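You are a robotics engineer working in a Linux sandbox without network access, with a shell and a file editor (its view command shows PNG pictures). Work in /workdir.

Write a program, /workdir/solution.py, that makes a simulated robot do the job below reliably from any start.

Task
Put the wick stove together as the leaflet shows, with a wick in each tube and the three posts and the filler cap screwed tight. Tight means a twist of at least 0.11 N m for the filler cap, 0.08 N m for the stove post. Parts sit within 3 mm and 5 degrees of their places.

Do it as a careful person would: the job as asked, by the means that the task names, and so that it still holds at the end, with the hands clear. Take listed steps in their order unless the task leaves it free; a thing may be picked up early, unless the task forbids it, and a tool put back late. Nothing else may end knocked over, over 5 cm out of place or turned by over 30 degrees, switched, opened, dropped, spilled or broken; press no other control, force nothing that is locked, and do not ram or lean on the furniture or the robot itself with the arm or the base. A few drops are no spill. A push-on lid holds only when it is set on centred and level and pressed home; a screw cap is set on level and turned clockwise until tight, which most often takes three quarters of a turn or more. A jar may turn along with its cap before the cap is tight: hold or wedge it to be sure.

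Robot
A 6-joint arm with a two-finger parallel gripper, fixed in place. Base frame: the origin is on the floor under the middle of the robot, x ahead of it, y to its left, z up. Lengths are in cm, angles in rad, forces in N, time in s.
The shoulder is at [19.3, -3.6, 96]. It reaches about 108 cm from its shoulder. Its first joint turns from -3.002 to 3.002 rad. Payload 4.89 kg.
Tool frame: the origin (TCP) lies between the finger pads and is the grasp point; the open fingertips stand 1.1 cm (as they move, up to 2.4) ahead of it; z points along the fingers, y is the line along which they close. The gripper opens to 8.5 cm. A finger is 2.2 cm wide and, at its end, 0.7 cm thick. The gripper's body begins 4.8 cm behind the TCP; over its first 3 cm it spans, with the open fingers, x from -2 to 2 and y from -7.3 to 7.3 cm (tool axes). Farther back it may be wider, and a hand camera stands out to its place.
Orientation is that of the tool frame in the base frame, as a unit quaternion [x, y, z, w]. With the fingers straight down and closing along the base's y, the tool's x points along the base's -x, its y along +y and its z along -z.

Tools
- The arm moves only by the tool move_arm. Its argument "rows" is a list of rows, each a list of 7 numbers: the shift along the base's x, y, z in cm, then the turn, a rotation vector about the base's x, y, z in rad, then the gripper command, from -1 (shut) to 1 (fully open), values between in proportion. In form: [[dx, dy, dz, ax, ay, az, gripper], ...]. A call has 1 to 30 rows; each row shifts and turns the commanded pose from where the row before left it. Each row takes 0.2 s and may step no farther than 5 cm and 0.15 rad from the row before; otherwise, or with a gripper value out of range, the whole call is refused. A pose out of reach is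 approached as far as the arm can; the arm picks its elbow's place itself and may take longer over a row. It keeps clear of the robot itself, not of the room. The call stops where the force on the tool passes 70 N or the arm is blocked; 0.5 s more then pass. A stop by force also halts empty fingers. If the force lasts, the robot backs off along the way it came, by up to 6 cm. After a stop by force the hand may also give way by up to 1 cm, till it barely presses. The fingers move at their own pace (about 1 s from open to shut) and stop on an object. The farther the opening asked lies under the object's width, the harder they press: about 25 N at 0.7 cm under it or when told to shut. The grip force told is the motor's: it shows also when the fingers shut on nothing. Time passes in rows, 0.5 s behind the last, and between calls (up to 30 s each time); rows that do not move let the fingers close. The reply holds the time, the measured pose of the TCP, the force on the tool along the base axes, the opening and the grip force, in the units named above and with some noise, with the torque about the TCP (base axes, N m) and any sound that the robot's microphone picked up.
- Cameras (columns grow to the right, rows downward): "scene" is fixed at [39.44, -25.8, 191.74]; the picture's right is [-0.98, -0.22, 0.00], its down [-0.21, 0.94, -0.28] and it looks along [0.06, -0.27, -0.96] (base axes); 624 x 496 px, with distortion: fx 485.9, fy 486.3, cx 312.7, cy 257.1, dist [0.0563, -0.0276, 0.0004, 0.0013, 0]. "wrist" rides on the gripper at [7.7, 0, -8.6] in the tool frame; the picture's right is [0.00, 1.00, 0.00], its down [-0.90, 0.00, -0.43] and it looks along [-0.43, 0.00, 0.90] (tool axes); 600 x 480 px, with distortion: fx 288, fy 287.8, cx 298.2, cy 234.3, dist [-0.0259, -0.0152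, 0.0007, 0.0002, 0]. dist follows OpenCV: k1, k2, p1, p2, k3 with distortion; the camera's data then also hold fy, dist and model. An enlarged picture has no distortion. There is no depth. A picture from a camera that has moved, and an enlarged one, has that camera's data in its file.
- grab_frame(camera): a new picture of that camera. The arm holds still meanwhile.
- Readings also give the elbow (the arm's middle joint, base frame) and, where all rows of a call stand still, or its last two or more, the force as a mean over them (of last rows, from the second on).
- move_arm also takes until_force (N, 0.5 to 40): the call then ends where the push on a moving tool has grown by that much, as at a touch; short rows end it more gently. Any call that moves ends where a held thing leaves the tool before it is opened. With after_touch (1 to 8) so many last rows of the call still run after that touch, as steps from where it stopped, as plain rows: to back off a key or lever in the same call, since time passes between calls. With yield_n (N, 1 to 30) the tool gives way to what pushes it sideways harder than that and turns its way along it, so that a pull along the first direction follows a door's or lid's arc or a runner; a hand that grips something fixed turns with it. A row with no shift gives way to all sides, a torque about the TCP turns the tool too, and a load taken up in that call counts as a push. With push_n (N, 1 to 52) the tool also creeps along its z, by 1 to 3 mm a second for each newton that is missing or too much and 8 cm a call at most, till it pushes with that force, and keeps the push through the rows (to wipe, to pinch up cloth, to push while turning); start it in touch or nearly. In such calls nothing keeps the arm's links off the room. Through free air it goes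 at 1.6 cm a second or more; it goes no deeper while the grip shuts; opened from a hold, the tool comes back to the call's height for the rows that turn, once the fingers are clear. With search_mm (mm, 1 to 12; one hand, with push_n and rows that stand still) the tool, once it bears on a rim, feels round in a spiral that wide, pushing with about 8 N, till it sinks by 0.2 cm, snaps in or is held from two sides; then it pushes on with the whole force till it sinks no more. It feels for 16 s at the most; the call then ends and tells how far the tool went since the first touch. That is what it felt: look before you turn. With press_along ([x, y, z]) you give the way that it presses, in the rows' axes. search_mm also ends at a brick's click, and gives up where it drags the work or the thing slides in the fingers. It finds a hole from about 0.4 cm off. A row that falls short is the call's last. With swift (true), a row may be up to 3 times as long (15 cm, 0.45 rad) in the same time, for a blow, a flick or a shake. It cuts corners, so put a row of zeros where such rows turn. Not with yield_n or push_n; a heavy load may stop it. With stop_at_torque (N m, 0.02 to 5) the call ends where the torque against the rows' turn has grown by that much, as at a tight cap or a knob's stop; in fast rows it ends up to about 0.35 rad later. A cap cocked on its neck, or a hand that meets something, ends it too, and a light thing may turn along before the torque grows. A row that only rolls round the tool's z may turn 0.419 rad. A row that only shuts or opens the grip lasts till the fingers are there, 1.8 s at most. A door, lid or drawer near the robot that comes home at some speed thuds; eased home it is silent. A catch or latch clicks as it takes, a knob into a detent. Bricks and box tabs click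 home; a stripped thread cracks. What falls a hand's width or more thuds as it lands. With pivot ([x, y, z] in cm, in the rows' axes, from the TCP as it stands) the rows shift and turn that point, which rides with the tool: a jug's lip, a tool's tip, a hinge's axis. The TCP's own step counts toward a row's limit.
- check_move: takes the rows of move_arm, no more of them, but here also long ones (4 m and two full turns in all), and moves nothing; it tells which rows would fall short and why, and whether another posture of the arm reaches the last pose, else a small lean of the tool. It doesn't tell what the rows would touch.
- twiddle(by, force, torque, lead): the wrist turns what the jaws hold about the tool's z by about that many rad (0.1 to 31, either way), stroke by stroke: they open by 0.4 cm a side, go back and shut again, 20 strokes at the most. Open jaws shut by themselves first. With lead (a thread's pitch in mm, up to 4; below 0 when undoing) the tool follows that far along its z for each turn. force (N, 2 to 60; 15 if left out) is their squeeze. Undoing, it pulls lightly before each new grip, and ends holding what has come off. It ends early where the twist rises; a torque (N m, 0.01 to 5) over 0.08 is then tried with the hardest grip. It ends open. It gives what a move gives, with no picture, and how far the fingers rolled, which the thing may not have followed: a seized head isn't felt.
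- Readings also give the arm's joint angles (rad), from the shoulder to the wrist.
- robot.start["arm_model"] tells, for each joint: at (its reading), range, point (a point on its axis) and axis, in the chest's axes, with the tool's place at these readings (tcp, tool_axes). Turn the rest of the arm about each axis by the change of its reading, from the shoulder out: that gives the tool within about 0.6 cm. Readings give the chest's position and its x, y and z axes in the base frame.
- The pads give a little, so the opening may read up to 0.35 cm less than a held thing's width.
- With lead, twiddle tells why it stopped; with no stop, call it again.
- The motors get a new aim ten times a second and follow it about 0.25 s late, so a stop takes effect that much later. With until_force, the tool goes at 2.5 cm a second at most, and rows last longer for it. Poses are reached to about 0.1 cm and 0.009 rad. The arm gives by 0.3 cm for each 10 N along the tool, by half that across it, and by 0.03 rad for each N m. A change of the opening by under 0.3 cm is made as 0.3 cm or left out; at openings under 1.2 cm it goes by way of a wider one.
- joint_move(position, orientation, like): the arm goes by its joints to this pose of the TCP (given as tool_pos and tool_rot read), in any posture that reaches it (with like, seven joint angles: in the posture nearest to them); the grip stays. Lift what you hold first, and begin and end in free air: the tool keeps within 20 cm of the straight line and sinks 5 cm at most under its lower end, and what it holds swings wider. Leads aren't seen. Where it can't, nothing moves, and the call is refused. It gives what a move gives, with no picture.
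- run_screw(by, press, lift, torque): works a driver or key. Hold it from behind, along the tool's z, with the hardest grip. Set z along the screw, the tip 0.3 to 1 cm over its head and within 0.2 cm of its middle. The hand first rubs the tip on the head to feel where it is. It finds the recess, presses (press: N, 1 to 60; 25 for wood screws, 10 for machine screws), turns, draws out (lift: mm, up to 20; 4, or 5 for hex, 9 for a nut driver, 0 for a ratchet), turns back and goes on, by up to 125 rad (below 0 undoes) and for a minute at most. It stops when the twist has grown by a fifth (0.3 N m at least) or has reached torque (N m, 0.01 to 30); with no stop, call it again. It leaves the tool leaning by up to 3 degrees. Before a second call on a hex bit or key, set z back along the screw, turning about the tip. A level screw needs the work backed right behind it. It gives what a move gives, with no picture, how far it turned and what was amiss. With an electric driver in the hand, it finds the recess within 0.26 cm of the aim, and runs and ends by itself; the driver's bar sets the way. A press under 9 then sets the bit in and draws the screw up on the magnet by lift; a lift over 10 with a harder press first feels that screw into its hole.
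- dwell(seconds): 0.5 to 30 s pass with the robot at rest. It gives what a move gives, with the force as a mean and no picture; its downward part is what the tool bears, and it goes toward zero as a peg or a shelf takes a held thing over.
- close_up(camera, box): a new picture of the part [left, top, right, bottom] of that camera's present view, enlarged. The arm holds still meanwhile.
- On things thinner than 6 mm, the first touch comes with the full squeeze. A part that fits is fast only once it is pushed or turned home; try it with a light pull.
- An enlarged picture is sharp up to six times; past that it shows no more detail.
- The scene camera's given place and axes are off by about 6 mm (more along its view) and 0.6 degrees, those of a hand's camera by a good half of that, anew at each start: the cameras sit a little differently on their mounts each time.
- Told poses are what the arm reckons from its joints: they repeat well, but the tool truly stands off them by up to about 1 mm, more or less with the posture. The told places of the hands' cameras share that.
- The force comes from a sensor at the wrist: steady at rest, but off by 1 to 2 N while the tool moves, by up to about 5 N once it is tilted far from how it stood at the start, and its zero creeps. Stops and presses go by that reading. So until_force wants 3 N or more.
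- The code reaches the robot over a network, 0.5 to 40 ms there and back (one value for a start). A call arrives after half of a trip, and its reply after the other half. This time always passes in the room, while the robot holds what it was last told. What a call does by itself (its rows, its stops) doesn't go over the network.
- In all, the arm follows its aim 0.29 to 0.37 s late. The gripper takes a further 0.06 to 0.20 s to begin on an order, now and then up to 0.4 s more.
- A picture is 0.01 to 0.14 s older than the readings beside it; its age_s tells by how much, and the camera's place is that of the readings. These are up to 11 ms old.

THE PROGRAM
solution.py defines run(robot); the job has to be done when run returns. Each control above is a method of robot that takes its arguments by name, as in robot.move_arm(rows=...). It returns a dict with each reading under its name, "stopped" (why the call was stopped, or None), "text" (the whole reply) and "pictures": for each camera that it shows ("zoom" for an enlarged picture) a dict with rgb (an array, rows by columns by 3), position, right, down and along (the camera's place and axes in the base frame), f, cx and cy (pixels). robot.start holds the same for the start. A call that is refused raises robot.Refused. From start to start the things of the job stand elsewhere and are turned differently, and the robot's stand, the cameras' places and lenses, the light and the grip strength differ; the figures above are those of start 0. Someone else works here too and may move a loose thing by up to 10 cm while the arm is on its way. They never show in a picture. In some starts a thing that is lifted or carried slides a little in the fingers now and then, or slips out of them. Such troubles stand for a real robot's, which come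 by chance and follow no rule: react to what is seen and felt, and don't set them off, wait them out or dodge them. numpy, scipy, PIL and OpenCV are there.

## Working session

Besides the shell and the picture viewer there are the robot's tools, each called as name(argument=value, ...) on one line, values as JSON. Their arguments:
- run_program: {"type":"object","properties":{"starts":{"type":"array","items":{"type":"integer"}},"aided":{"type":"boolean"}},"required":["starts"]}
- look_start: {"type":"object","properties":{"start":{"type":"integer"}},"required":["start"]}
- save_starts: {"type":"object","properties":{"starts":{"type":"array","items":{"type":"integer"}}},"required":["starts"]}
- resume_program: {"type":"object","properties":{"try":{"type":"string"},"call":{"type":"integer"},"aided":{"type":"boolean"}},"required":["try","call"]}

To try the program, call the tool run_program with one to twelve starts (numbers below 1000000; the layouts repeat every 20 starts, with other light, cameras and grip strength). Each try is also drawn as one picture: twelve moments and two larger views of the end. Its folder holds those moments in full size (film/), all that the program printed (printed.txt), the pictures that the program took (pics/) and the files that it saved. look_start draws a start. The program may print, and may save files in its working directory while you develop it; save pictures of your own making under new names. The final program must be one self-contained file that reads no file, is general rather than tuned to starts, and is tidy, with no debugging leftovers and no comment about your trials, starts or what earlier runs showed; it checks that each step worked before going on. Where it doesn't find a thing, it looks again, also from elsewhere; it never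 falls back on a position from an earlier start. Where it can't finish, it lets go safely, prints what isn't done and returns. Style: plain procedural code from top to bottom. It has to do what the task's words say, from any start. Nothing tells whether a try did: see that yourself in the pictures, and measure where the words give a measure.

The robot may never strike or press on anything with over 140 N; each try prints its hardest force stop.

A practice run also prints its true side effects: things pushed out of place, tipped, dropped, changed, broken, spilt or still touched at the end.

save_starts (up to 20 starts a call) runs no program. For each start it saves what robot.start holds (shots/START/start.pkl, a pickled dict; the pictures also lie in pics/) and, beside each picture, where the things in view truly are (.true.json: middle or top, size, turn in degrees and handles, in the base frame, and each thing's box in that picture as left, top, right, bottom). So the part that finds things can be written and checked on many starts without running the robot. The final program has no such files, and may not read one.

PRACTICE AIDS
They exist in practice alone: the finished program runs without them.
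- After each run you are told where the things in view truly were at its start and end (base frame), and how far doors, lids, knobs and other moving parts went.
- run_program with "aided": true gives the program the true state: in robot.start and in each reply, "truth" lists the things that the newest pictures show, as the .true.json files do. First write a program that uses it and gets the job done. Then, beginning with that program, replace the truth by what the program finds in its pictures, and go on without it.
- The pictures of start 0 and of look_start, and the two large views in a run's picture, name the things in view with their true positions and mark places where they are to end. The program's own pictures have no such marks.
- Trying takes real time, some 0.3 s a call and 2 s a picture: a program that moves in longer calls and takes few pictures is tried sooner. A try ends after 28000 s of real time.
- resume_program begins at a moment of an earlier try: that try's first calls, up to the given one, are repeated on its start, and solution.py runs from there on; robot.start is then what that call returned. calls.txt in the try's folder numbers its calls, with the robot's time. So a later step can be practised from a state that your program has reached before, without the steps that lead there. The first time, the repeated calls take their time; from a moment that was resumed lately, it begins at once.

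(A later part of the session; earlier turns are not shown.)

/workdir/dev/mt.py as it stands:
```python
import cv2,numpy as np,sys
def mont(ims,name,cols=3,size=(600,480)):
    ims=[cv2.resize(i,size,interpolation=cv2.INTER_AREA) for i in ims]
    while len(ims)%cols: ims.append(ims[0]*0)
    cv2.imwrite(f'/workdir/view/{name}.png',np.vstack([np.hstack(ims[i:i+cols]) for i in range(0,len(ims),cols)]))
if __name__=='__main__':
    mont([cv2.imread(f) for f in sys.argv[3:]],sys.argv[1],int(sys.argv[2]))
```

View /workdir/view/a.png

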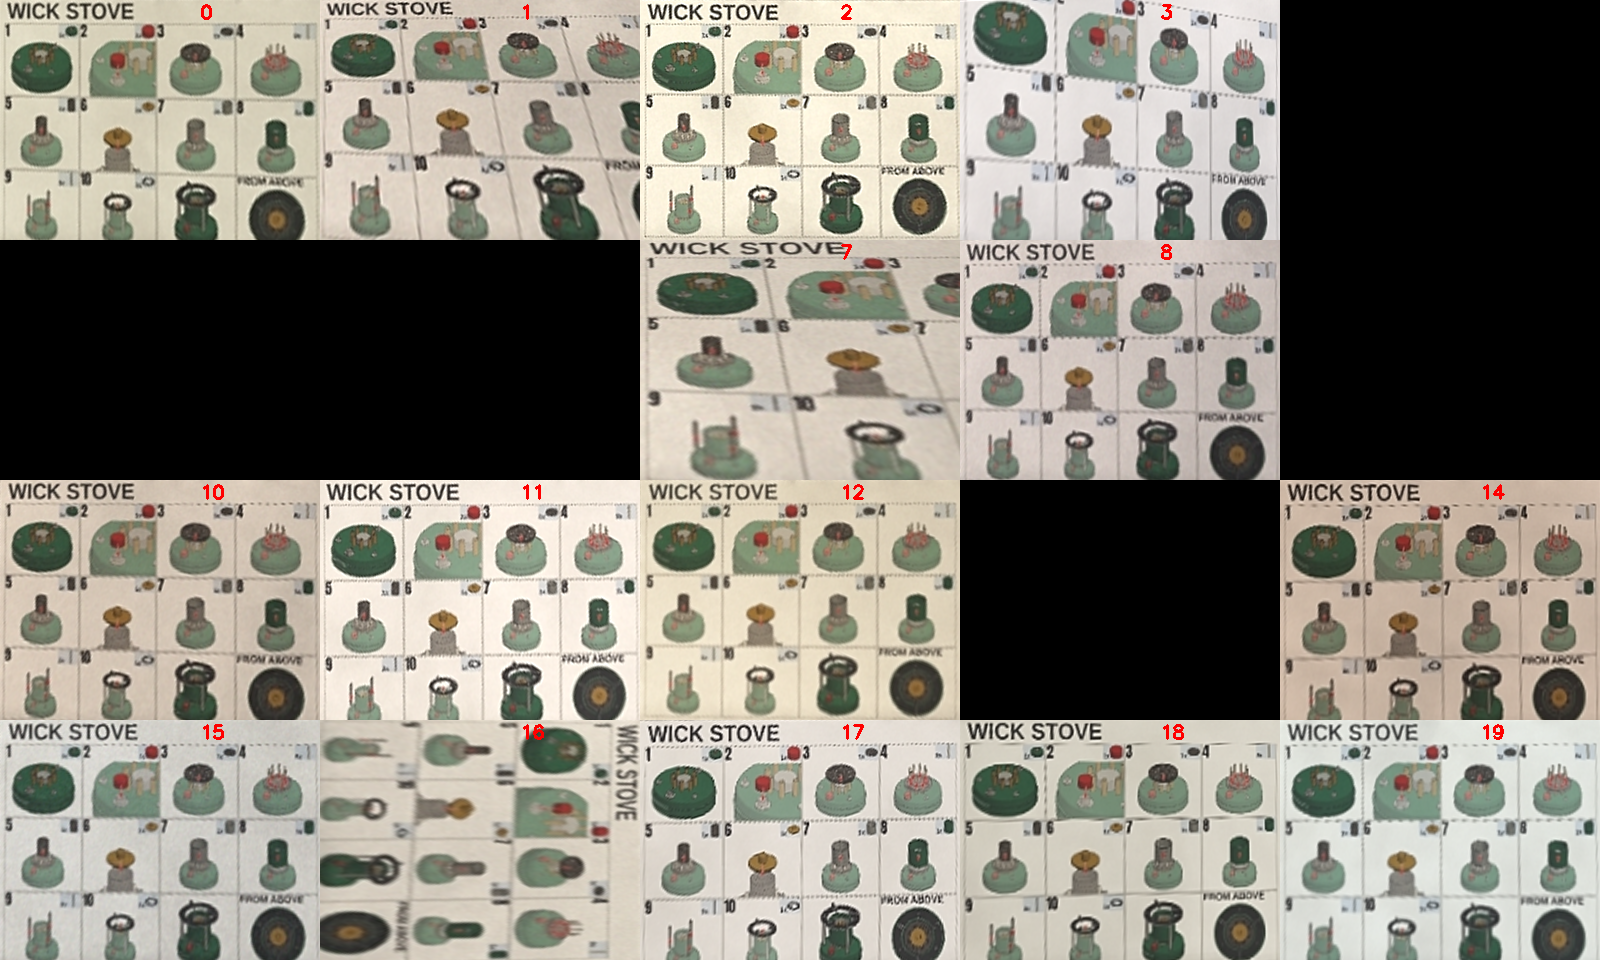

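run_program(starts=[25,26,28,32,33,36,37,39,44,49,51,54])

```text
start 25: the program ran to its end; ended at 1227 s after 586 calls; force stops 0; side effects: none; picture: runs/042_start25/film.png
truly, at the start (base frame, cm): stove tank middle [50.9, -57.1, 77.6], turned -134.0 degrees; burner plate middle [69.7, -50.0, 74.4], turned -136.0 degrees; stiff wick middle [58.6, -26.4, 76.3], turned -126.0 degrees; stiff wick middle [56.5, -29.3, 76.3], turned -126.0 degrees; stiff wick middle [54.4, -32.2, 76.3], turned -126.0 degrees; stiff wick middle [52.3, -35.1, 76.3], turned -126.0 degrees; stiff wick middle [61.7, -28.6, 76.3], turned -126.0 degrees; stiff wick middle [59.6, -31.5, 76.3], turned -126.0 degrees; stiff wick middle [57.5, -34.4, 76.3], turned -126.0 degrees; stiff wick middle [55.3, -37.4, 76.3], turned -126.0 degrees; narrow chimney middle [69.1, -19.4, 76.5], turned 102.0 degrees; middle chimney middle [37.5, -70.7, 77.4], turned -135.0 degrees; green jacket middle [44.0, -84.4, 78.3], turned -26.0 degrees; flame spreader middle [17.2, -79.3, 74.5], turned -108.0 degrees; pan ring middle [81.9, -31.7, 74.2], turned -126.0 degrees; filler cap middle [7.8, -75.8, 73.8], turned -36.0 degrees
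truly, at the end (base frame, cm): stove tank middle [50.9, -57.1, 77.6], turned -134.0 degrees; burner plate middle [50.8, -57.1, 82.4], turned -180.0 degrees; stiff wick middle [49.4, -53.8, 81.8], turned 105.0 degrees; stiff wick middle [47.5, -58.6, 81.8], turned 136.0 degrees; stiff wick middle [54.3, -58.5, 81.8], turned 15.0 degrees; stiff wick middle [47.5, -55.7, 81.8], turned -59.0 degrees; narrow chimney middle [50.8, -57.1, 84.9], turned -3.0 degrees; middle chimney middle [50.7, -57.0, 85.8], turned -29.0 degrees; green jacket middle [50.8, -57.0, 86.7], turned -116.0 degrees; flame spreader middle [50.8, -57.0, 89.1], turned -138.0 degrees; pan ring middle [50.9, -57.1, 94.1], turned -134.0 degrees; filler cap middle [45.2, -51.6, 80.1], turned -61.0 degrees; stove post middle [52.9, -49.2, 86.7], turned -132.0 degrees; stove post middle [56.8, -62.9, 86.7], turned 156.0 degrees; stove post middle [43.0, -59.4, 86.7], turned -6.0 degrees

start 26: the program ran to its end; ended at 1174 s after 584 calls; force stops 0; side effects: none; picture: runs/042_start26/film.png
truly, at the start (base frame, cm): stove tank middle [48.5, -57.9, 77.6], turned -128.0 degrees; burner plate middle [64.8, -46.1, 74.4], turned -136.0 degrees; stiff wick middle [59.8, -27.4, 76.3], turned -140.0 degrees; stiff wick middle [57.1, -29.7, 76.3], turned -140.0 degrees; stiff wick middle [54.3, -32.1, 76.3], turned -140.0 degrees; stiff wick middle [51.6, -34.4, 76.3], turned -140.0 degrees; stiff wick middle [62.3, -30.3, 76.3], turned -140.0 degrees; stiff wick middle [59.5, -32.6, 76.3], turned -140.0 degrees; stiff wick middle [56.8, -35.0, 76.3], turned -140.0 degrees; stiff wick middle [54.0, -37.3, 76.3], turned -140.0 degrees; narrow chimney middle [64.4, -21.5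, 76.5], turned -143.0 degrees; middle chimney middle [33.8, -71.3, 77.4], turned 18.0 degrees; green jacket middle [21.3, -86.6, 78.3], turned -109.0 degrees; flame spreader middle [56.7, -75.2, 74.5], turned -151.0 degrees; pan ring middle [81.6, -35.0, 74.2], turned -115.0 degrees; filler cap middle [16.9, -64.0, 73.8], turned 66.0 degrees
truly, at the end (base frame, cm): stove tank middle [48.5, -57.9, 77.6], turned -128.0 degrees; burner plate middle [48.4, -57.9, 82.4], turned -83.0 degrees; stiff wick middle [46.7, -54.7, 81.8], turned 97.0 degrees; stiff wick middle [52.1, -58.9, 81.8], turned -159.0 degrees; stiff wick middle [44.9, -56.9, 81.8], turned 126.0 degrees; narrow chimney middle [48.3, -57.8, 84.9], turned -61.0 degrees; middle chimney middle [48.3, -57.9, 85.8], turned 9.0 degrees; green jacket middle [48.4, -57.9, 86.7], turned -131.0 degrees; flame spreader middle [48.3, -57.8, 89.1], turned 126.0 degrees; pan ring middle [48.4, -57.8, 94.1], turned -129.0 degrees; filler cap middle [42.2, -52.9, 80.1], turned -9.0 degrees; stove post middle [49.7, -49.8, 86.7], turned 142.0 degrees; stove post middle [54.9, -63.0, 86.7], turned 138.0 degrees; stove post middle [40.8, -60.9, 86.7], turned -8.0 degrees
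[552] the pan ring has slipped out of the fingers

start 28: the program ran to its end; ended at 1180 s after 570 calls; force stops 0; side effects: none; picture: runs/042_start28/film.png
truly, at the start (base frame, cm): stove tank middle [52.2, -52.0, 77.6], turned -138.0 degrees; burner plate middle [73.3, -44.9, 74.4], turned -131.0 degrees; stiff wick middle [63.3, -21.5, 76.3], turned -137.0 degrees; stiff wick middle [60.6, -23.9, 76.3], turned -137.0 degrees; stiff wick middle [58.0, -26.4, 76.3], turned -137.0 degrees; stiff wick middle [55.3, -28.8, 76.3], turned -137.0 degrees; stiff wick middle [65.8, -24.3, 76.3], turned -137.0 degrees; stiff wick middle [63.2, -26.7, 76.3], turned -137.0 degrees; stiff wick middle [60.6, -29.1, 76.3], turned -137.0 degrees; stiff wick middle [57.9, -31.6, 76.3], turned -137.0 degrees; narrow chimney middle [74.5, -14.5, 76.5], turned -135.0 degrees; middle chimney middle [42.7, -74.1, 77.4], turned 142.0 degrees; green jacket middle [36.9, -91.6, 78.3], turned -148.0 degrees; flame spreader middle [18.0, -74.1, 74.5], turned 118.0 degrees; pan ring middle [87.1, -29.2, 74.2], turned -123.0 degrees; filler cap middle [21.7, -61.3, 73.8], turned -140.0 degrees
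truly, at the end (base frame, cm): stove tank middle [51.6, -52.3, 77.6], turned -143.0 degrees; burner plate middle [51.7, -52.4, 82.4], turned 172.0 degrees; stiff wick middle [50.7, -48.7, 81.8], turned -82.0 degrees; stiff wick middle [52.6, -55.9, 81.8], turned 157.0 degrees; narrow chimney middle [51.6, -52.4, 84.9], turned 112.0 degrees; middle chimney middle [51.6, -52.3, 85.8], turned -106.0 degrees; green jacket middle [51.6, -52.3, 86.7], turned -81.0 degrees; flame spreader middle [51.6, -52.4, 89.1], turned 95.0 degrees; pan ring middle [51.6, -52.3, 94.1], turned -142.0 degrees; filler cap middle [46.8, -45.9, 80.1], turned 173.0 degrees; stove post middle [54.8, -44.7, 86.7], turned 153.0 degrees; stove post middle [56.6, -58.8, 86.7], turned 60.0 degrees; stove post middle [43.5, -53.3, 86.7], turned -15.0 degrees

start 32: the program ran to its end; ended at 1149 s after 551 calls; force stops 0; side effects: none; picture: runs/042_start32/film.png
truly, at the start (base frame, cm): stove tank middle [62.1, -49.8, 77.6], turned -134.0 degrees; burner plate middle [85.2, -40.5, 74.4], turned -126.0 degrees; stiff wick middle [71.5, -24.3, 76.3], turned -118.0 degrees; stiff wick middle [69.8, -27.5, 76.3], turned -118.0 degrees; stiff wick middle [68.1, -30.7, 76.3], turned -118.0 degrees; stiff wick middle [66.4, -33.9, 76.3], turned -118.0 degrees; stiff wick middle [74.8, -26.1, 76.3], turned -118.0 degrees; stiff wick middle [73.1, -29.3, 76.3], turned -118.0 degrees; stiff wick middle [71.4, -32.5, 76.3], turned -118.0 degrees; stiff wick middle [69.7, -35.7, 76.3], turned -118.0 degrees; narrow chimney middle [79.2, -10.2, 76.5], turned 14.0 degrees; middle chimney middle [55.3, -68.7, 77.4], turned -111.0 degrees; green jacket middle [62.2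, -84.7, 78.3], turned -63.0 degrees; flame spreader middle [25.8, -76.4, 74.5], turned 84.0 degrees; pan ring middle [96.6, -22.9, 74.2], turned -119.0 degrees; filler cap middle [21.6, -68.4, 73.8], turned -105.0 degrees
truly, at the end (base frame, cm): stove tank middle [62.1, -49.8, 77.6], turned -134.0 degrees; burner plate middle [62.1, -49.9, 82.4], turned 137.0 degrees; stiff wick middle [60.6, -46.4, 81.8], turned -74.0 degrees; stiff wick middle [63.6, -53.2, 81.8], turned -75.0 degrees; narrow chimney middle [62.0, -49.8, 84.9], turned -133.0 degrees; middle chimney middle [62.0, -49.8, 85.8], turned 159.0 degrees; green jacket middle [62.1, -49.8, 86.7], turned 28.0 degrees; flame spreader middle [61.9, -49.8, 89.1], turned 72.0 degrees; pan ring middle [62.0, -49.8, 94.1], turned -133.0 degrees; filler cap middle [56.3, -44.2, 80.1], turned -88.0 degrees; stove post middle [64.0, -41.8, 86.7], turned 129.0 degrees; stove post middle [68.0, -55.4, 86.7], turned -51.0 degrees; stove post middle [54.2, -52.1, 86.7], turned -37.0 degrees

start 33: the program ran to its end; ended at 1216 s after 595 calls; force stops 0; side effects: none; picture: runs/042_start33/film.png
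truly, at the start (base frame, cm): stove tank middle [51.1, -44.4, 77.6], turned -129.0 degrees; burner plate middle [71.3, -35.4, 74.4], turned -142.0 degrees; stiff wick middle [61.8, -12.8, 76.3], turned -141.0 degrees; stiff wick middle [59.0, -15.1, 76.3], turned -141.0 degrees; stiff wick middle [56.2, -17.4, 76.3], turned -141.0 degrees; stiff wick middle [53.4, -19.7, 76.3], turned -141.0 degrees; stiff wick middle [64.2, -15.7, 76.3], turned -141.0 degrees; stiff wick middle [61.4, -18.0, 76.3], turned -141.0 degrees; stiff wick middle [58.6, -20.3, 76.3], turned -141.0 degrees; stiff wick middle [55.8, -22.6, 76.3], turned -141.0 degrees; narrow chimney middle [72.3, -5.0, 76.5], turned 53.0 degrees; middle chimney middle [35.9, -58.7, 77.4], turned -128.0 degrees; green jacket middle [41.5, -74.6, 78.3], turned 174.0 degrees; flame spreader middle [12.4, -72.5, 74.5], turned 64.0 degrees; pan ring middle [83.3, -18.2, 74.2], turned -134.0 degrees; filler cap middle [30.4, -40.0, 73.8], turned -162.0 degrees
truly, at the end (base frame, cm): stove tank middle [51.1, -44.3, 77.6], turned -129.0 degrees; burner plate middle [51.1, -44.2, 82.4], turned -174.0 degrees; stiff wick middle [49.4, -41.0, 81.8], turned -160.0 degrees; stiff wick middle [52.9, -47.6, 81.8], turned 155.0 degrees; stiff wick middle [50.1, -47.8, 81.8], turned -145.0 degrees; narrow chimney middle [51.1, -44.2, 84.9], turned 106.0 degrees; middle chimney middle [51.2, -44.1, 85.8], turned -45.0 degrees; green jacket middle [51.0, -44.2, 86.7], turned -151.0 degrees; flame spreader middle [51.0, -44.1, 89.1], turned 82.0 degrees; pan ring middle [51.2, -44.3, 94.1], turned -129.0 degrees; filler cap middle [44.9, -39.2, 80.1], turned 174.0 degrees; stove post middle [52.4, -36.2, 86.7],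 turned -109.0 degrees; stove post middle [57.5, -49.4, 86.7], turned 104.0 degrees; stove post middle [43.4, -47.2, 86.7], turned 18.0 degrees
[368] the flame spreader has slipped out of the fingers

start 36: the program ran to its end; ended at 1207 s after 619 calls; force stops 0; side effects: none; picture: runs/042_start36/film.png
truly, at the start (base frame, cm): stove tank middle [53.0, -54.3, 77.6], turned -136.0 degrees; burner plate middle [71.3, -43.8, 74.4], turned -148.0 degrees; stiff wick middle [64.7, -28.2, 76.3], turned -136.0 degrees; stiff wick middle [62.2, -30.7, 76.3], turned -136.0 degrees; stiff wick middle [59.6, -33.2, 76.3], turned -136.0 degrees; stiff wick middle [57.0, -35.7, 76.3], turned -136.0 degrees; stiff wick middle [67.4, -30.9, 76.3], turned -136.0 degrees; stiff wick middle [64.8, -33.4, 76.3], turned -136.0 degrees; stiff wick middle [62.2, -35.9, 76.3], turned -136.0 degrees; stiff wick middle [59.6, -38.4, 76.3], turned -136.0 degrees; narrow chimney middle [70.0, -15.6, 76.5], turned 20.0 degrees; middle chimney middle [40.8, -66.2, 77.4], turned -131.0 degrees; green jacket middle [38.5, -83.8, 78.3], turned -119.0 degrees; flame spreader middle [19.2, -84.8, 74.5], turned 77.0 degrees; pan ring middle [83.5, -26.6, 74.2], turned -124.0 degrees; filler cap middle [21.3, -59.1, 73.8], turned 71.0 degrees
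truly, at the end (base frame, cm): stove tank middle [52.9, -54.2, 77.6], turned -136.0 degrees; burner plate middle [53.0, -54.2, 82.4], turned 179.0 degrees; stiff wick middle [51.6, -50.7, 81.8], turned -106.0 degrees; stiff wick middle [49.5, -55.6, 81.8], turned 150.0 degrees; stiff wick middle [56.4, -55.7, 81.8], turned -137.0 degrees; stiff wick middle [49.5, -52.7, 81.8], turned -106.0 degrees; narrow chimney middle [53.0, -54.2, 84.9], turned -41.0 degrees; middle chimney middle [52.9, -54.1, 85.8], turned -109.0 degrees; green jacket middle [52.9, -54.2, 86.7], turned -16.0 degrees; flame spreader middle [53.1, -54.2, 89.1], turned 59.0 degrees; pan ring middle [52.9, -54.2, 94.1], turned -136.0 degrees; filler cap middle [47.4, -48.4, 80.1], turned 0.0 degrees; stove post middle [55.2, -46.3, 86.7], turned -126.0 degrees; stove post middle [58.6, -60.1, 86.7], turned 99.0 degrees; stove post middle [45.0, -56.2, 86.7], turned 23.0 degrees; wick block middle [62.2, -33.3, 74.3], turned -136.0 degrees
[379] the flame spreader has slipped out of the fingers
[423] the middle chimney has slipped out of the fingers

start 37: the program ran to its end; ended at 1160 s after 589 calls; force stops 0; side effects: none; picture: runs/042_start37/film.png
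truly, at the start (base frame, cm): stove tank middle [46.1, -57.1, 77.6], turned -132.0 degrees; burner plate middle [68.1, -44.5, 74.4], turned -125.0 degrees; stiff wick middle [60.9, -31.3, 76.3], turned -138.0 degrees; stiff wick middle [58.3, -33.7, 76.3], turned -138.0 degrees; stiff wick middle [55.6, -36.1, 76.3], turned -138.0 degrees; stiff wick middle [52.9, -38.6, 76.3], turned -138.0 degrees; stiff wick middle [63.5, -34.1, 76.3], turned -138.0 degrees; stiff wick middle [60.8, -36.5, 76.3], turned -138.0 degrees; stiff wick middle [58.1, -39.0, 76.3], turned -138.0 degrees; stiff wick middle [55.5, -41.4, 76.3], turned -138.0 degrees; narrow chimney middle [63.2, -20.3, 76.5], turned 160.0 degrees; middle chimney middle [52.6, -79.8, 77.4], turned -89.0 degrees; green jacket middle [30.5, -94.9, 78.3], turned 131.0 degrees; flame spreader middle [16.4, -81.4, 74.5], turned -107.0 degrees; pan ring middle [84.6, -30.8, 74.2], turned -140.0 degrees; filler cap middle [54.4, -28.5, 73.8], turned 81.0 degrees
truly, at the end (base frame, cm): stove tank middle [46.2, -57.0, 77.6], turned -133.0 degrees; burner plate middle [46.2, -56.9, 82.4], turned -132.0 degrees; stiff wick middle [44.6, -53.6, 81.8], turned 63.0 degrees; stiff wick middle [47.7, -60.4, 81.8], turned 168.0 degrees; stiff wick middle [42.7, -55.7, 81.8], turned -147.0 degrees; narrow chimney middle [46.1, -56.9, 84.9], turned 178.0 degrees; middle chimney middle [46.1, -56.8, 85.8], turned -176.0 degrees; green jacket middle [46.2, -56.9, 86.7], turned -108.0 degrees; flame spreader middle [46.0, -56.9, 89.1], turned -28.0 degrees; pan ring middle [46.1, -57.0, 94.1], turned -133.0 degrees; filler cap middle [40.3, -51.6, 80.1], turned 43.0 degrees; stove post middle [48.0, -49.0, 86.7],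 turned -169.0 degrees; stove post middle [52.2, -62.6, 86.7], turned 113.0 degrees; stove post middle [38.3, -59.4, 86.7], turned -21.0 degrees; post block middle [26.4, -70.5, 74.4], turned -147.0 degrees

start 39: the program ran to its end; ended at 756 s after 478 calls; force stops 0; side effects: none; picture: runs/042_start39/film.png
truly, at the start (base frame, cm): stove tank middle [55.7, -46.5, 77.6], turned -117.0 degrees; burner plate middle [71.7, -30.0, 74.4], turned -130.0 degrees; stiff wick middle [59.6, -18.5, 76.3], turned -140.0 degrees; stiff wick middle [56.8, -20.8, 76.3], turned -140.0 degrees; narrow chimney middle [75.7, -8.2, 76.5], turned -21.0 degrees; middle chimney middle [39.5, -62.5, 77.4], turned -39.0 degrees; green jacket middle [43.0, -80.7, 78.3], turned -136.0 degrees; flame spreader middle [19.4, -65.1, 74.5], turned 119.0 degrees; pan ring middle [88.7, -20.9, 74.2], turned -115.0 degrees; filler cap middle [28.9, -47.2, 73.8], turned -135.0 degrees; stove post middle [35.9, -50.0, 80.9], turned -134.0 degrees; stove post middle [32.4, -53.5, 80.9], turned -134.0 degrees; stove post middle [28.9, -57.1, 80.9], turned -134.0 degrees; post block middle [32.4, -53.5, 74.4], turned -134.0 degrees; grooved post middle [6.6, -74.7, 83.2], turned -135.0 degrees
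truly, at the end (base frame, cm): stove tank middle [55.7, -46.5, 77.6], turned -117.0 degrees; burner plate middle [55.8, -46.5, 82.4], turned -73.0 degrees; stiff wick middle [53.3, -43.6, 81.8], turned -162.0 degrees; stiff wick middle [58.5, -44.0, 81.8], turned -132.0 degrees; stiff wick middle [58.1, -49.3, 81.8], turned -161.0 degrees; stiff wick middle [53.0, -48.9, 81.8], turned -73.0 degrees; stiff wick middle [56.0, -42.8, 81.8], turned -162.0 degrees; stiff wick middle [59.5, -46.8, 81.8], turned -147.0 degrees; stiff wick middle [55.5, -50.2, 81.8], turned -177.0 degrees; stiff wick middle [52.1, -46.2, 81.8], turned 138.0 degrees; narrow chimney middle [55.8, -46.4, 84.9], turned -167.0 degrees; middle chimney middle [55.7, -46.3, 85.8], turned -7.0 degrees; green jacket middle [55.9, -46.6, 86.7], turned -73.0 degrees; flame spreader middle [55.8, -46.4, 89.1], turned 138.0 degrees; pan ring middle [88.7, -20.9, 74.2], turned -115.0 degrees; filler cap middle [48.6, -42.9, 80.1], turned -157.0 degrees
[439] the green jacket does not sit right
[453] the green jacket has slipped out of the fingers
[473] the green jacket is out of reach
[475] the green jacket is out of reach
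[477] the green jacket is out of reach
Stopped: the green jacket is out of reach. Not fitted: green jacket, post, post, post, pan ring.

start 44: the program ran to its end; ended at 1232 s after 586 calls; force stops 0; side effects: none; picture: runs/042_start44/film.png
truly, at the start (base frame, cm): stove tank middle [56.0, -55.8, 77.6], turned -133.0 degrees; burner plate middle [73.8, -45.3, 74.4], turned -120.0 degrees; stiff wick middle [67.0, -25.5, 76.3], turned -139.0 degrees; stiff wick middle [64.3, -27.8, 76.3], turned -139.0 degrees; stiff wick middle [61.6, -30.2, 76.3], turned -139.0 degrees; stiff wick middle [58.9, -32.6, 76.3], turned -139.0 degrees; stiff wick middle [69.5, -28.3, 76.3], turned -139.0 degrees; stiff wick middle [66.8, -30.7, 76.3], turned -139.0 degrees; stiff wick middle [64.1, -33.1, 76.3], turned -139.0 degrees; stiff wick middle [61.4, -35.4, 76.3], turned -139.0 degrees; narrow chimney middle [76.5, -23.7, 76.5], turned 43.0 degrees; middle chimney middle [45.4, -72.5, 77.4], turned -134.0 degrees; green jacket middle [36.2, -90.9, 78.3], turned 168.0 degrees; flame spreader middle [24.1, -77.1, 74.5], turned 74.0 degrees; pan ring middle [91.0, -33.5, 74.2], turned -122.0 degrees; filler cap middle [34.2, -55.1, 73.8], turned 3.0 degrees
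truly, at the end (base frame, cm): stove tank middle [56.0, -55.7, 77.6], turned -134.0 degrees; burner plate middle [56.0, -55.6, 82.4], turned -179.0 degrees; stiff wick middle [54.5, -52.3, 81.8], turned 137.0 degrees; stiff wick middle [59.5, -57.0, 81.8], turned -163.0 degrees; stiff wick middle [52.6, -54.4, 81.8], turned -103.0 degrees; narrow chimney middle [56.0, -55.6, 84.9], turned 74.0 degrees; middle chimney middle [56.0, -55.5, 85.8], turned -161.0 degrees; green jacket middle [56.0, -55.6, 86.7], turned -85.0 degrees; flame spreader middle [56.0, -55.6, 89.1], turned 46.0 degrees; pan ring middle [56.0, -55.7, 94.1], turned 106.0 degrees; filler cap middle [50.2, -50.2, 80.1], turned -11.0 degrees; stove post middle [58.0, -47.7, 86.7], turned 100.0 degrees; stove post middle [62.0, -61.4, 86.7], turned -85.0 degrees; stove post middle [48.2, -58.0, 86.7], turned 37.0 degrees

start 49: the program ran to its end; ended at 600 s after 351 calls; force stops 0; side effects: none; picture: runs/042_start49/film.png
truly, at the start (base frame, cm): stove tank middle [58.8, -58.6, 77.6], turned -132.0 degrees; burner plate middle [80.2, -46.9, 74.4], turned -128.0 degrees; stiff wick middle [73.1, -32.0, 76.3], turned -143.0 degrees; stiff wick middle [70.3, -34.2, 76.3], turned -143.0 degrees; stiff wick middle [67.4, -36.4, 76.3], turned -143.0 degrees; stiff wick middle [64.5, -38.6, 76.3], turned -143.0 degrees; stiff wick middle [75.4, -35.0, 76.3], turned -143.0 degrees; stiff wick middle [72.6, -37.2, 76.3], turned -143.0 degrees; stiff wick middle [69.7, -39.4, 76.3], turned -143.0 degrees; stiff wick middle [66.8, -41.6, 76.3], turned -143.0 degrees; narrow chimney middle [78.4, -24.4, 76.5], turned 145.0 degrees; middle chimney middle [44.3, -73.9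, 77.4], turned -150.0 degrees; green jacket middle [39.4, -93.4, 78.3], turned -103.0 degrees; flame spreader middle [26.5, -83.9, 74.5], turned -132.0 degrees; pan ring middle [94.2, -33.4, 74.2], turned -41.0 degrees; filler cap middle [33.8, -61.8, 73.8], turned 39.0 degrees
truly, at the end (base frame, cm): stove tank middle [58.8, -58.6, 77.6], turned -132.0 degrees; burner plate middle [58.8, -58.6, 82.4], turned 137.0 degrees; stiff wick middle [57.3, -55.2, 81.8], turned -57.0 degrees; stiff wick middle [62.1, -57.0, 81.8], turned -76.0 degrees; stiff wick middle [60.4, -61.9, 81.8], turned -177.0 degrees; stiff wick middle [55.4, -60.2, 81.8], turned 63.0 degrees; stiff wick middle [60.0, -55.0, 81.8], turned -162.0 degrees; stiff wick middle [62.3, -59.8, 81.8], turned -118.0 degrees; stiff wick middle [57.5, -62.0, 81.8], turned 136.0 degrees; stiff wick middle [55.3, -57.3, 81.8], turned -132.0 degrees; narrow chimney middle [82.9, -30.1, 75.9], turned -16.0 degrees; middle chimney middle [44.3, -73.9, 77.4], turned -150.0 degrees; green jacket middle [39.4, -93.4, 78.3], turned -103.0 degrees; flame spreader middle [26.5, -83.9, 74.5], turned -132.0 degrees; pan ring middle [94.2, -33.4, 74.2], turned -41.0 degrees; filler cap middle [52.9, -53.2, 80.1], turned 30.0 degrees
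[329] the narrow chimney has slipped out of the fingers
[344] the narrow chimney is out of reach
[346] the narrow chimney is out of reach
[348] the narrow chimney is out of reach
[350] the narrow chimney is out of reach
Stopped: the narrow chimney is out of reach. Not fitted: narrow chimney, flame spreader, middle chimney, green jacket, post, post, post, pan ring.

start 51: the program ran to its end; ended at 1134 s after 549 calls; force stops 0; side effects: none; picture: runs/042_start51/film.png
truly, at the start (base frame, cm): stove tank middle [55.0, -55.2, 77.6], turned -139.0 degrees; burner plate middle [71.4, -42.2, 74.4], turned -130.0 degrees; stiff wick middle [63.9, -26.7, 76.3], turned -134.0 degrees; stiff wick middle [61.4, -29.3, 76.3], turned -134.0 degrees; stiff wick middle [58.8, -31.9, 76.3], turned -134.0 degrees; stiff wick middle [56.3, -34.5, 76.3], turned -134.0 degrees; stiff wick middle [66.6, -29.4, 76.3], turned -134.0 degrees; stiff wick middle [64.1, -32.0, 76.3], turned -134.0 degrees; stiff wick middle [61.6, -34.5, 76.3], turned -134.0 degrees; stiff wick middle [59.0, -37.1, 76.3], turned -134.0 degrees; narrow chimney middle [69.8, -18.5, 76.5], turned 56.0 degrees; middle chimney middle [43.0, -69.5, 77.4], turned 112.0 degrees; green jacket middle [43.3, -91.7, 78.3], turned -38.0 degrees; flame spreader middle [24.8, -82.0, 74.5], turned 33.0 degrees; pan ring middle [86.6, -28.7, 74.2], turned -118.0 degrees; filler cap middle [50.4, -37.2, 73.8], turned 73.0 degrees
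truly, at the end (base frame, cm): stove tank middle [55.0, -55.2, 77.6], turned -139.0 degrees; burner plate middle [55.0, -55.4, 82.4], turned -93.0 degrees; stiff wick middle [53.8, -51.8, 81.8], turned 130.0 degrees; stiff wick middle [56.2, -58.8, 81.8], turned 161.0 degrees; stiff wick middle [51.7, -53.6, 81.8], turned -108.0 degrees; narrow chimney middle [55.0, -55.4, 84.9], turned -38.0 degrees; middle chimney middle [55.0, -55.3, 85.8], turned 138.0 degrees; green jacket middle [55.0, -55.3, 86.7], turned 47.0 degrees; flame spreader middle [55.0, -55.3, 89.1], turned 0.0 degrees; pan ring middle [55.0, -55.3, 94.1], turned -139.0 degrees; filler cap middle [49.7, -49.2, 80.1], turned 113.0 degrees; stove post middle [57.6, -47.5, 86.7], turned 93.0 degrees; stove post middle [60.4, -61.4, 86.7], turned -57.0 degrees; stove post middle [46.9, -56.8, 86.7], turned -12.0 degrees

start 54: the program ran to its end; ended at 1179 s after 580 calls; force stops 0; side effects: none; picture: runs/042_start54/film.png
truly, at the start (base frame, cm): stove tank middle [40.6, -49.6, 77.6], turned -138.0 degrees; burner plate middle [61.6, -40.2, 74.4], turned 60.0 degrees; stiff wick middle [49.3, -21.8, 76.3], turned -133.0 degrees; stiff wick middle [46.8, -24.4, 76.3], turned -133.0 degrees; stiff wick middle [44.4, -27.1, 76.3], turned -133.0 degrees; stiff wick middle [41.9, -29.7, 76.3], turned -133.0 degrees; stiff wick middle [52.1, -24.4, 76.3], turned -133.0 degrees; stiff wick middle [49.6, -27.0, 76.3], turned -133.0 degrees; stiff wick middle [47.2, -29.7, 76.3], turned -133.0 degrees; stiff wick middle [44.7, -32.3, 76.3], turned -133.0 degrees; narrow chimney middle [62.2, -12.2, 76.5], turned -29.0 degrees; middle chimney middle [29.0, -68.1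, 77.4], turned -107.0 degrees; green jacket middle [40.4, -78.5, 78.3], turned 29.0 degrees; flame spreader middle [5.0, -73.3, 74.5], turned -33.0 degrees; pan ring middle [74.6, -22.5, 74.2], turned -40.0 degrees; filler cap middle [11.9, -56.7, 73.8], turned 47.0 degrees
truly, at the end (base frame, cm): stove tank middle [40.6, -49.5, 77.6], turned -138.0 degrees; burner plate middle [40.5, -49.5, 82.4], turned -4.0 degrees; stiff wick middle [44.1, -48.3, 81.8], turned 57.0 degrees; stiff wick middle [37.2, -47.9, 81.8], turned -152.0 degrees; narrow chimney middle [40.6, -49.4, 84.9], turned -94.0 degrees; middle chimney middle [40.4, -49.5, 85.8], turned -22.0 degrees; green jacket middle [40.4, -49.5, 86.7], turned 10.0 degrees; flame spreader middle [40.6, -49.4, 89.1], turned -38.0 degrees; pan ring middle [40.6, -49.5, 94.1], turned -138.0 degrees; filler cap middle [35.2, -43.6, 80.1], turned 22.0 degrees; stove post middle [43.1, -41.7, 86.7], turned 169.0 degrees; stove post middle [46.0, -55.6, 86.7], turned 104.0 degrees; stove post middle [32.5, -51.2, 86.7], turned -1.0 degrees
```

```bash
cd /workdir; mkdir -p bak/042; cp dev/p*.py dev/dbg.py bak/042/
for s in 26 33 36 49; do echo == $s; grep -B2 -A3 "TROUBLE.*slipped" runs/042_start$s/log.txt | cut -c1-200; done; echo; sed -n '/STEP 3 green/,$p' runs/042_start39/log.txt | cut -c1-210 | tail -n +12 | head -44
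```

```text
== 26
[551]   fit#238 check_hold pan ring q=0.84 n=266 [ 81.816 -35.065  76.922] d [ 0.044  0.012 -0.049] [ 0.004 -0.002  0.002] tilt 0.009
[552]   move_arm {} 30 z 92.88 F [-0.1, 0.9, -1.1] T [-0.12, -0.02, 0.0] w 2.16 heard: thud stopped in row 20: the held thing left the tool; the commanded pose is now the measured one
[552] TROUBLE the pan ring has slipped out of the fingers
[555]   fit#239 fit_standing pan ring q=0.88 n=510 [ 81.692 -35.266  72.896] d [-0.054  0.089  0.   ] [ 0.     0.    -0.004] tilt 0.000
[555] IDENTIFY pan ring (array([ 81.692, -35.266,  72.896]), np.float64(0.0))
[557]   fit#240 fit_standing tank q=0.60 n=1467 [ 48.499 -57.867  72.898] d [0.016 0.021 0.   ] [0.    0.    0.001] tilt 0.000
== 33
[363]   move_arm {'until_force': 6} 8 z 76.90 F [0.4, -1.0, -0.8] T [0.15, 0.05, -0.03] w 3.63 
[368]   move_arm {'until_force': 8} 9 z 79.32 F [0.3, -1.3, -1.6] T [0.2, 0.05, -0.02] w 0.0 stopped in row 6: the held thing left the tool; the commanded pose is now the measured one
[368] TROUBLE the flame spreader has slipped out of the fingers
[371]   fit#179 fit_standing flame spreader q=0.92 n=197 [ 12.273 -72.343  72.729] d [-0.066 -0.118  0.   ] [0. 0. 0.] tilt 0.000
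[371] IDENTIFY flame spreader (array([ 12.273, -72.343,  72.729]), np.float64(0.0))
[373]   fit#180 fit_standing tank q=0.70 n=1745 [ 51.114 -44.457  72.762] d [ 0.007 -0.065  0.   ] [ 0.     0.    -0.001] tilt 0.000
== 36
[378]   fit#174 check_hold flame spreader q=0.90 n=146 [ 19.318 -84.9    76.821] d [ 0.02   0.016 -0.003] [0.001 0.002 0.   ] tilt 0.002
[379]   move_arm {} 23 z 95.99 F [-0.3, -0.2, 0.3] T [0.03, -0.02, 0.0] w 0.0 heard: thud stopped in row 23: the held thing left the tool; the commanded pose is now the measured one
[379] TROUBLE the flame spreader has slipped out of the fingers
[382]   fit#175 fit_standing flame spreader q=0.92 n=198 [ 18.979 -84.617  72.884] d [-0.144  0.064  0.   ] [0. 0. 0.] tilt 0.000
[382] IDENTIFY flame spreader (array([ 18.979, -84.617,  72.884]), np.float64(0.0))
[384]   fit#176 fit_standing tank q=0.84 n=1835 [ 52.957 -54.265  72.924] d [-0.068  0.012  0.   ] [ 0.  0. -0.] tilt 0.000
--
[418]   move_arm {'until_force': 6} 9 z 82.15 F [-0.4, -0.2, 0.6] T [0.03, -0.05, 0.01] w 2.04 
[423]   move_arm {'until_force': 8} 9 z 86.21 F [-0.1, 0.2, -0.3] T [-0.04, -0.02, 0.01] w 0.0 stopped in row 9: the held thing left the tool; the commanded pose is now the measured one
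[423] TROUBLE the middle chimney has slipped out of the fingers
[426]   fit#188 fit_standing middle chimney q=0.82 n=346 [ 40.664 -67.178  72.884] d [-0.154  0.058  0.   ] [0. 0. 0.] tilt 0.000
[426] IDENTIFY middle chimney (array([ 40.664, -67.178,  72.884]), np.float64(0.0))
[428]   fit#189 fit_standing tank q=0.86 n=1312 [ 53.012 -54.212  72.929] d [-0.034 -0.055  0.   ] [0. 0. 0.] tilt 0.000
== 49
[328]   fit#159 check_hold narrow chimney q=0.98 n=240 [ 78.459 -24.47   76.762] d [ 0.005 -0.004 -0.018] [ 0.001 -0.002 -0.   ] tilt 0.002
[329]   move_arm {} 17 z 87.33 F [-0.3, 0.1, -0.9] T [-0.01, -0.05, -0.01] w 3.36 stopped in row 7: the held thing left the tool; the commanded pose is now the measured one
[329] TROUBLE the narrow chimney has slipped out of the fingers
[332]   fit#160 fit_standing narrow chimney q=0.30 n=248 [ 87.741 -36.641  72.835] d [0.073 0.088 0.   ] [0. 0. 0.] tilt 0.000
[332]   fit#161 fit_standing narrow chimney q=0.29 n=251 [ 90.791 -26.295  72.835] d [-0.163  0.005  0.   ] [0. 0. 0.] tilt 0.000
[332]   fit#162 fit_standing narrow chimney q=0.23 n=251 [ 72.263 -31.678  72.835] d [-0.119 -0.092  0.   ] [0. 0. 0.] tilt 0.000

[423]   fit#194 track_tank tank q=0.80 n=183 [ 55.784 -46.335  72.841] d [-0.014 -0.01  -0.001] [ 0.     0.    -0.001] tilt 0.000
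[425]   move_arm {'until_force': 4} 8 z 92.29 F [0.1, -0.7, -1.7] T [0.01, 0.0, 0.02] w 0.14 
[426]   move_arm {'until_force': 5} 7 z 92.22 F [0.1, 0.8, -0.8] T [0.11, -0.09, -0.02] w 0.14 
[427]   move_arm {'until_force': 4} 8 z 92.25 F [-0.2, 0.1, -1.8] T [0.13, 0.02, 0.0] w 0.14 
[428]   move_arm {'until_force': 4} 6 z 92.08 F [-0.5, -0.5, 0.5] T [0.07, -0.07, -0.03] w 0.14 stopped in row 6: the force on the tool changed by as much as was asked; the commanded pose now lies on the row's 
[429] SLIP_IN green jacket attempt 0 gap 0.06 off [ 0.027 -0.07 ]
[430]   fit#195 track_tank tank q=0.86 n=185 [ 55.794 -46.324  72.835] d [ 0.01   0.011 -0.006] [0. 0. 0.] tilt 0.000
[435]   fit#196 track_tank tank q=0.77 n=279 [ 55.795 -46.344  72.844] d [ 0.001 -0.02   0.009] [ 0.     0.    -0.001] tilt 0.000
[436]   fit#197 sits_right green jacket q=0.53 n=262 [ 55.743 -46.322  81.249] d [-0.052  0.022  0.005] [ 0.     0.008 -0.   ] tilt 0.008
[436]   fit#198 sits_right green jacket q=0.54 n=265 [ 55.748 -46.319  81.268] d [-0.058  0.073 -0.027] [0.002 0.01  0.   ] tilt 0.013
[438]   fit#199 track_tank tank q=0.83 n=286 [ 55.781 -46.306  72.838] d [-0.014  0.038 -0.007] [ 0.     0.    -0.001] tilt 0.000
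[439]   fit#200 sits_right green jacket q=0.51 n=286 [ 55.75  -46.326  81.269] d [-0.03  -0.02   0.032] [-0.001 -0.     0.   ] tilt 0.001
[439]   fit#201 sits_right green jacket q=0.48 n=284 [ 55.742 -46.322  81.246] d [-0.05   0.032 -0.042] [-0.     0.009  0.   ] tilt 0.013
[439] SITS_RIGHT green jacket False [0.018 0.032 0.032]
[439] TROUBLE the green jacket does not sit right
[441]   fit#202 fit_standing tank q=0.63 n=1155 [ 55.821 -46.131  72.838] d [0.04  0.024 0.   ] [ 0.     0.    -0.002] tilt 0.000
[441]   fit#203 fit_standing tank q=0.67 n=405 [ 55.802 -46.286  72.838] d [-0.019 -0.154  0.   ] [ 0.     0.    -0.017] tilt 0.000
[441] PLAN_GRASP green jacket [ 59.38  -50.668  92.877] lean 0.70 roll 1.79
[443]   move_arm {'until_force': 15} 1 z 100.07 F [0.0, -0.7, 0.6] T [0.06, 0.05, 0.01] w 2.02 
[444]   fit#204 fit_standing tank q=0.77 n=713 [ 55.795 -46.162  72.838] d [-0.007 -0.026  0.   ] [0.    0.    0.008] tilt 0.000
[446]   move_arm {'until_force': 6} 8 z 93.06 F [-0.1, -0.3, 0.9] T [-0.03, 0.02, -0.01] w 2.02 
[451]   move_arm {'until_force': 8} 9 z 96.97 F [0.3, -0.5, -1.9] T [0.06, -0.03, 0.01] w 0.22 
[452]   fit#205 check_hold green jacket q=0.93 n=257 [ 55.77  -46.13   85.195] d [ 0.059  0.069 -0.015] [-0.003 -0.    -0.001] tilt 0.003
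[453]   move_arm {} 14 z 99.70 F [0.1, 0.0, -0.5] T [0.04, -0.03, -0.06] w 0.0 stopped in row 5: the held thing left the tool; the commanded pose is now the measured one
[453] TROUBLE the green jacket has slipped out of the fingers
[456]   fit#206 recover green jacket q=0.51 n=304 [ 55.872 -46.293  81.242] d [ 0.077 -0.131  0.005] [-0.     0.007 -0.   ] tilt 0.007
[458] IDENTIFY green jacket False
[460]   fit#207 fit_standing green jacket q=0.35 n=247 [ 50.829 -50.55   72.83 ] d [-0.081  0.082  0.   ] [0. 0. 0.] tilt 0.000
[460]   fit#208 fit_standing green jacket q=0.39 n=288 [ 75.166 -30.493  72.83 ] d [-0.03  -0.147  0.   ] [0. 0. 0.] tilt 0.000
[460] IDENTIFY green jacket (array([ 50.829, -50.55 ,  72.83 ]), np.float64(0.0))
[462]   fit#209 fit_standing tank q=0.65 n=1158 [ 55.791 -46.168  72.838] d [-0.003 -0.006  0.   ] [0.    0.    0.002] tilt 0.000
[462] PLAN_GRASP green jacket [ 49.261 -55.927  83.589] lean 0.10 roll 0.84
[464]   move_arm {'until_force': 15} 3 z 90.69 F [-0.2, -0.2, -0.3] T [0.02, 0.0, -0.01] w 2.05 
[465]   fit#210 fit_standing green jacket q=0.28 n=196 [ 51.585 -50.11   72.83 ] d [ 0.006 -0.01   0.   ] [0. 0. 0.] tilt 0.000
[466] IDENTIFY green jacket False
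[473]   fit#211 fit_standing green jacket q=0.56 n=310 [114.333 -49.988  72.83 ] d [-0.144 -0.156  0.   ] [0. 0. 0.] tilt 0.000
[473] IDENTIFY green jacket (array([114.333, -49.988,  72.83 ]), np.float64(0.0))
[473] TROUBLE the green jacket is out of reach
[475]   fit#212 fit_standing tank q=0.65 n=1163 [ 55.766 -46.164  72.838] d [-0.025  0.004  0.   ] [ 0.  0. -0.] tilt 0.000
[475]   fit#213 fit_standing tank q=0.60 n=499 [ 55.796 -46.3    72.838] d [ 0.029 -0.136  0.   ] [ 0.     0.    -0.012] tilt 0.000
[475] TROUBLE the green jacket is out of reach
[477]   fit#214 fit_standing tank q=0.65 n=1160 [ 55.77  -46.164  72.838] d [-0.026 -0.014  0.   ] [0.   0.   0.01] tilt 0.000
[477] TROUBLE the green jacket is out of reach
[478] END t 756 real 802
```

```bash
cd /workdir; python3 dev/mt.py a 3 runs/042_start39/fits/{197,200,206,202,203}.jpg runs/042_start49/fits/160.jpg; sed -n '/^\[329\]/,$p' runs/042_start49/log.txt | cut -c1-150 | grep -v "q=0.[0-3]" | head -20
```

```text
[329]   move_arm {} 17 z 87.33 F [-0.3, 0.1, -0.9] T [-0.01, -0.05, -0.01] w 3.36 stopped in row 7: the held thing left the tool; the commanded pose i
[329] TROUBLE the narrow chimney has slipped out of the fingers
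[332] IDENTIFY narrow chimney False
[334] IDENTIFY narrow chimney False
[336] IDENTIFY narrow chimney False
[342]   fit#171 fit_standing narrow chimney q=0.43 n=539 [ 86.578 -70.728  72.835] d [ 0.174 -0.096  0.   ] [0. 0. 0.] tilt 0.000
[342] IDENTIFY narrow chimney (array([ 86.578, -70.728,  72.835]), np.float64(0.0))
[344]   fit#175 fit_standing tank q=0.85 n=1815 [ 58.9   -58.663  72.857] d [ 0.037 -0.023  0.   ] [0.    0.    0.001] tilt 0.000
[344] TROUBLE the narrow chimney is out of reach
[346]   fit#176 fit_standing tank q=0.83 n=1813 [ 58.869 -58.645  72.857] d [-0.031  0.018  0.   ] [ 0.  0. -0.] tilt 0.000
[346] TROUBLE the narrow chimney is out of reach
[348]   fit#177 fit_standing tank q=0.84 n=1812 [ 58.894 -58.649  72.857] d [ 0.025 -0.003  0.   ] [0. 0. 0.] tilt 0.000
[348] TROUBLE the narrow chimney is out of reach
[350]   fit#178 fit_standing tank q=0.83 n=1813 [ 58.856 -58.653  72.857] d [-0.038 -0.004  0.   ] [ 0.  0. -0.] tilt 0.000
[350] TROUBLE the narrow chimney is out of reach
[351] END t 600 real 615
```

View /workdir/view/a.png

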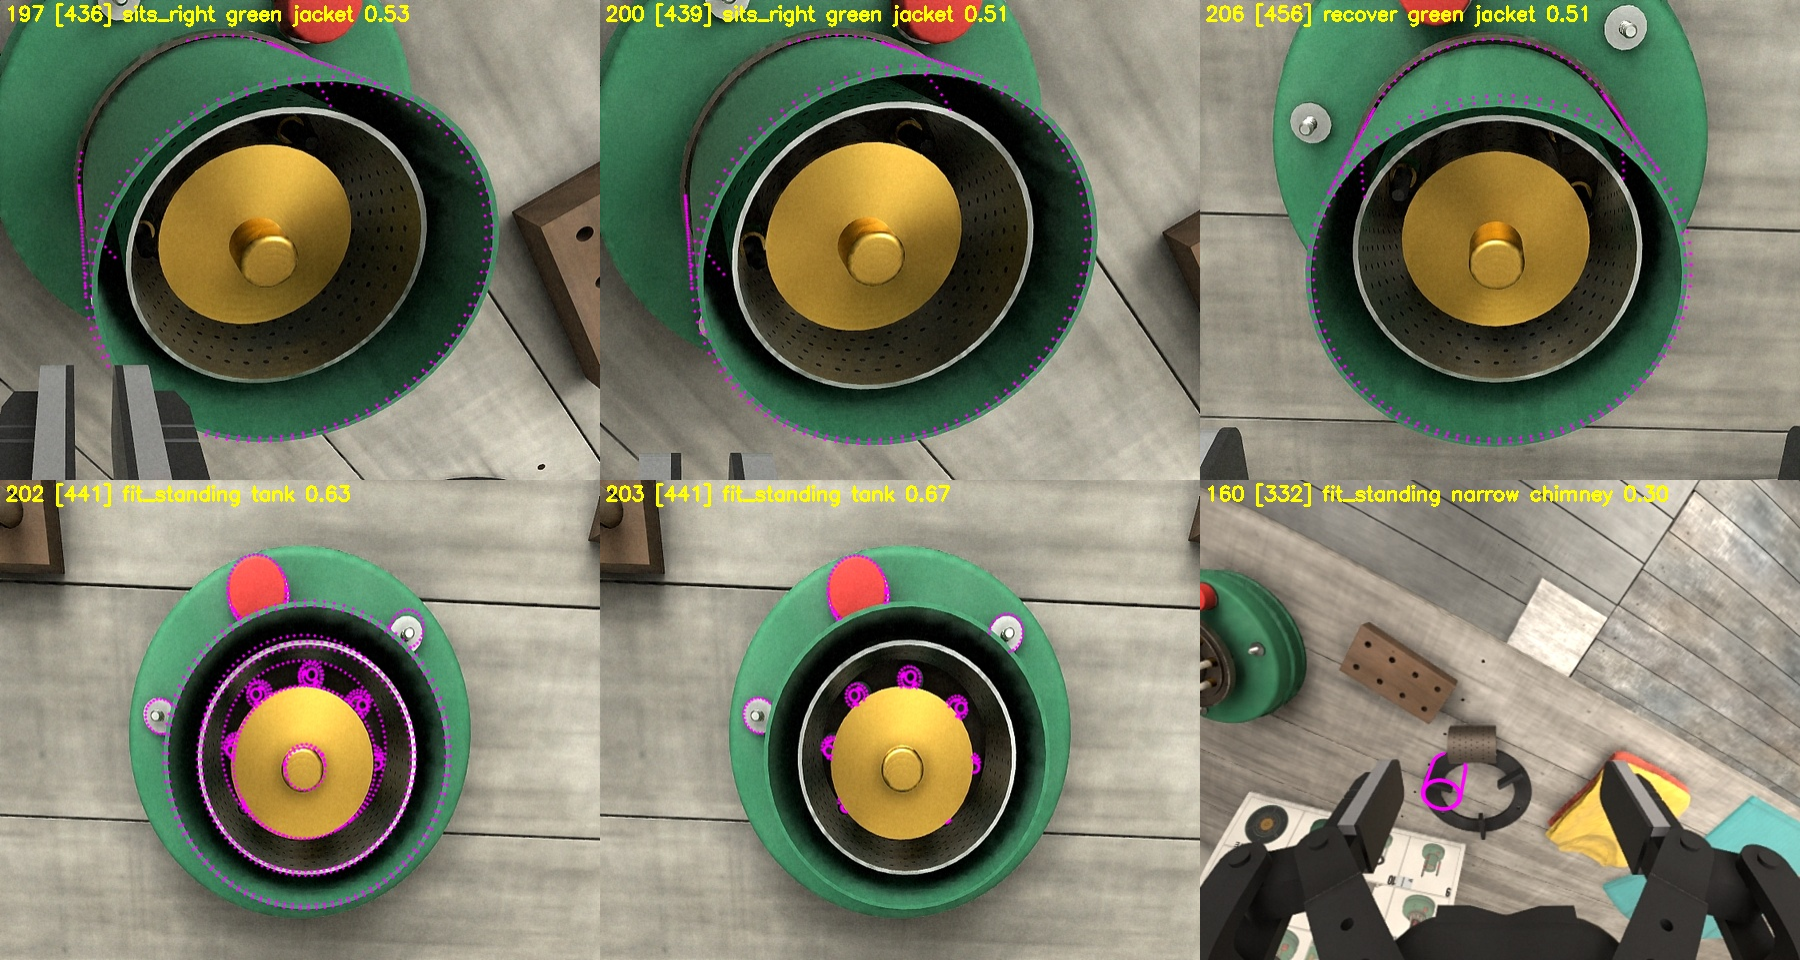

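```bash
cd /workdir; grep STATE runs/042_start49/log.txt | tail -1; grep STATE runs/040_start31/log.txt | tail -1;  grep "STATE s7" runs/040_start21/log.txt; cat > solution.py <<'E'
def run(robot):
    g=2*5.4/8.5-1
    r=robot.move_arm(rows=[[0,0,0,0,0,0,g]]); print(r['width'],r['finger_force'])
    r=robot.move_arm(rows=[[0,0,.7,0,0,0,g]]*20); print(r['tool_pos'],r['width'],r['finger_force'],r['stopped'])
    r=robot.dwell(seconds=2); robot.grab_frame(camera='wrist')
E
```

```text
[317] STATE s7 call 317 t 550 real 569
[309] STATE s7 call 309 t 487 real 525
[305] STATE s7 call 305 t 476 real 528
```

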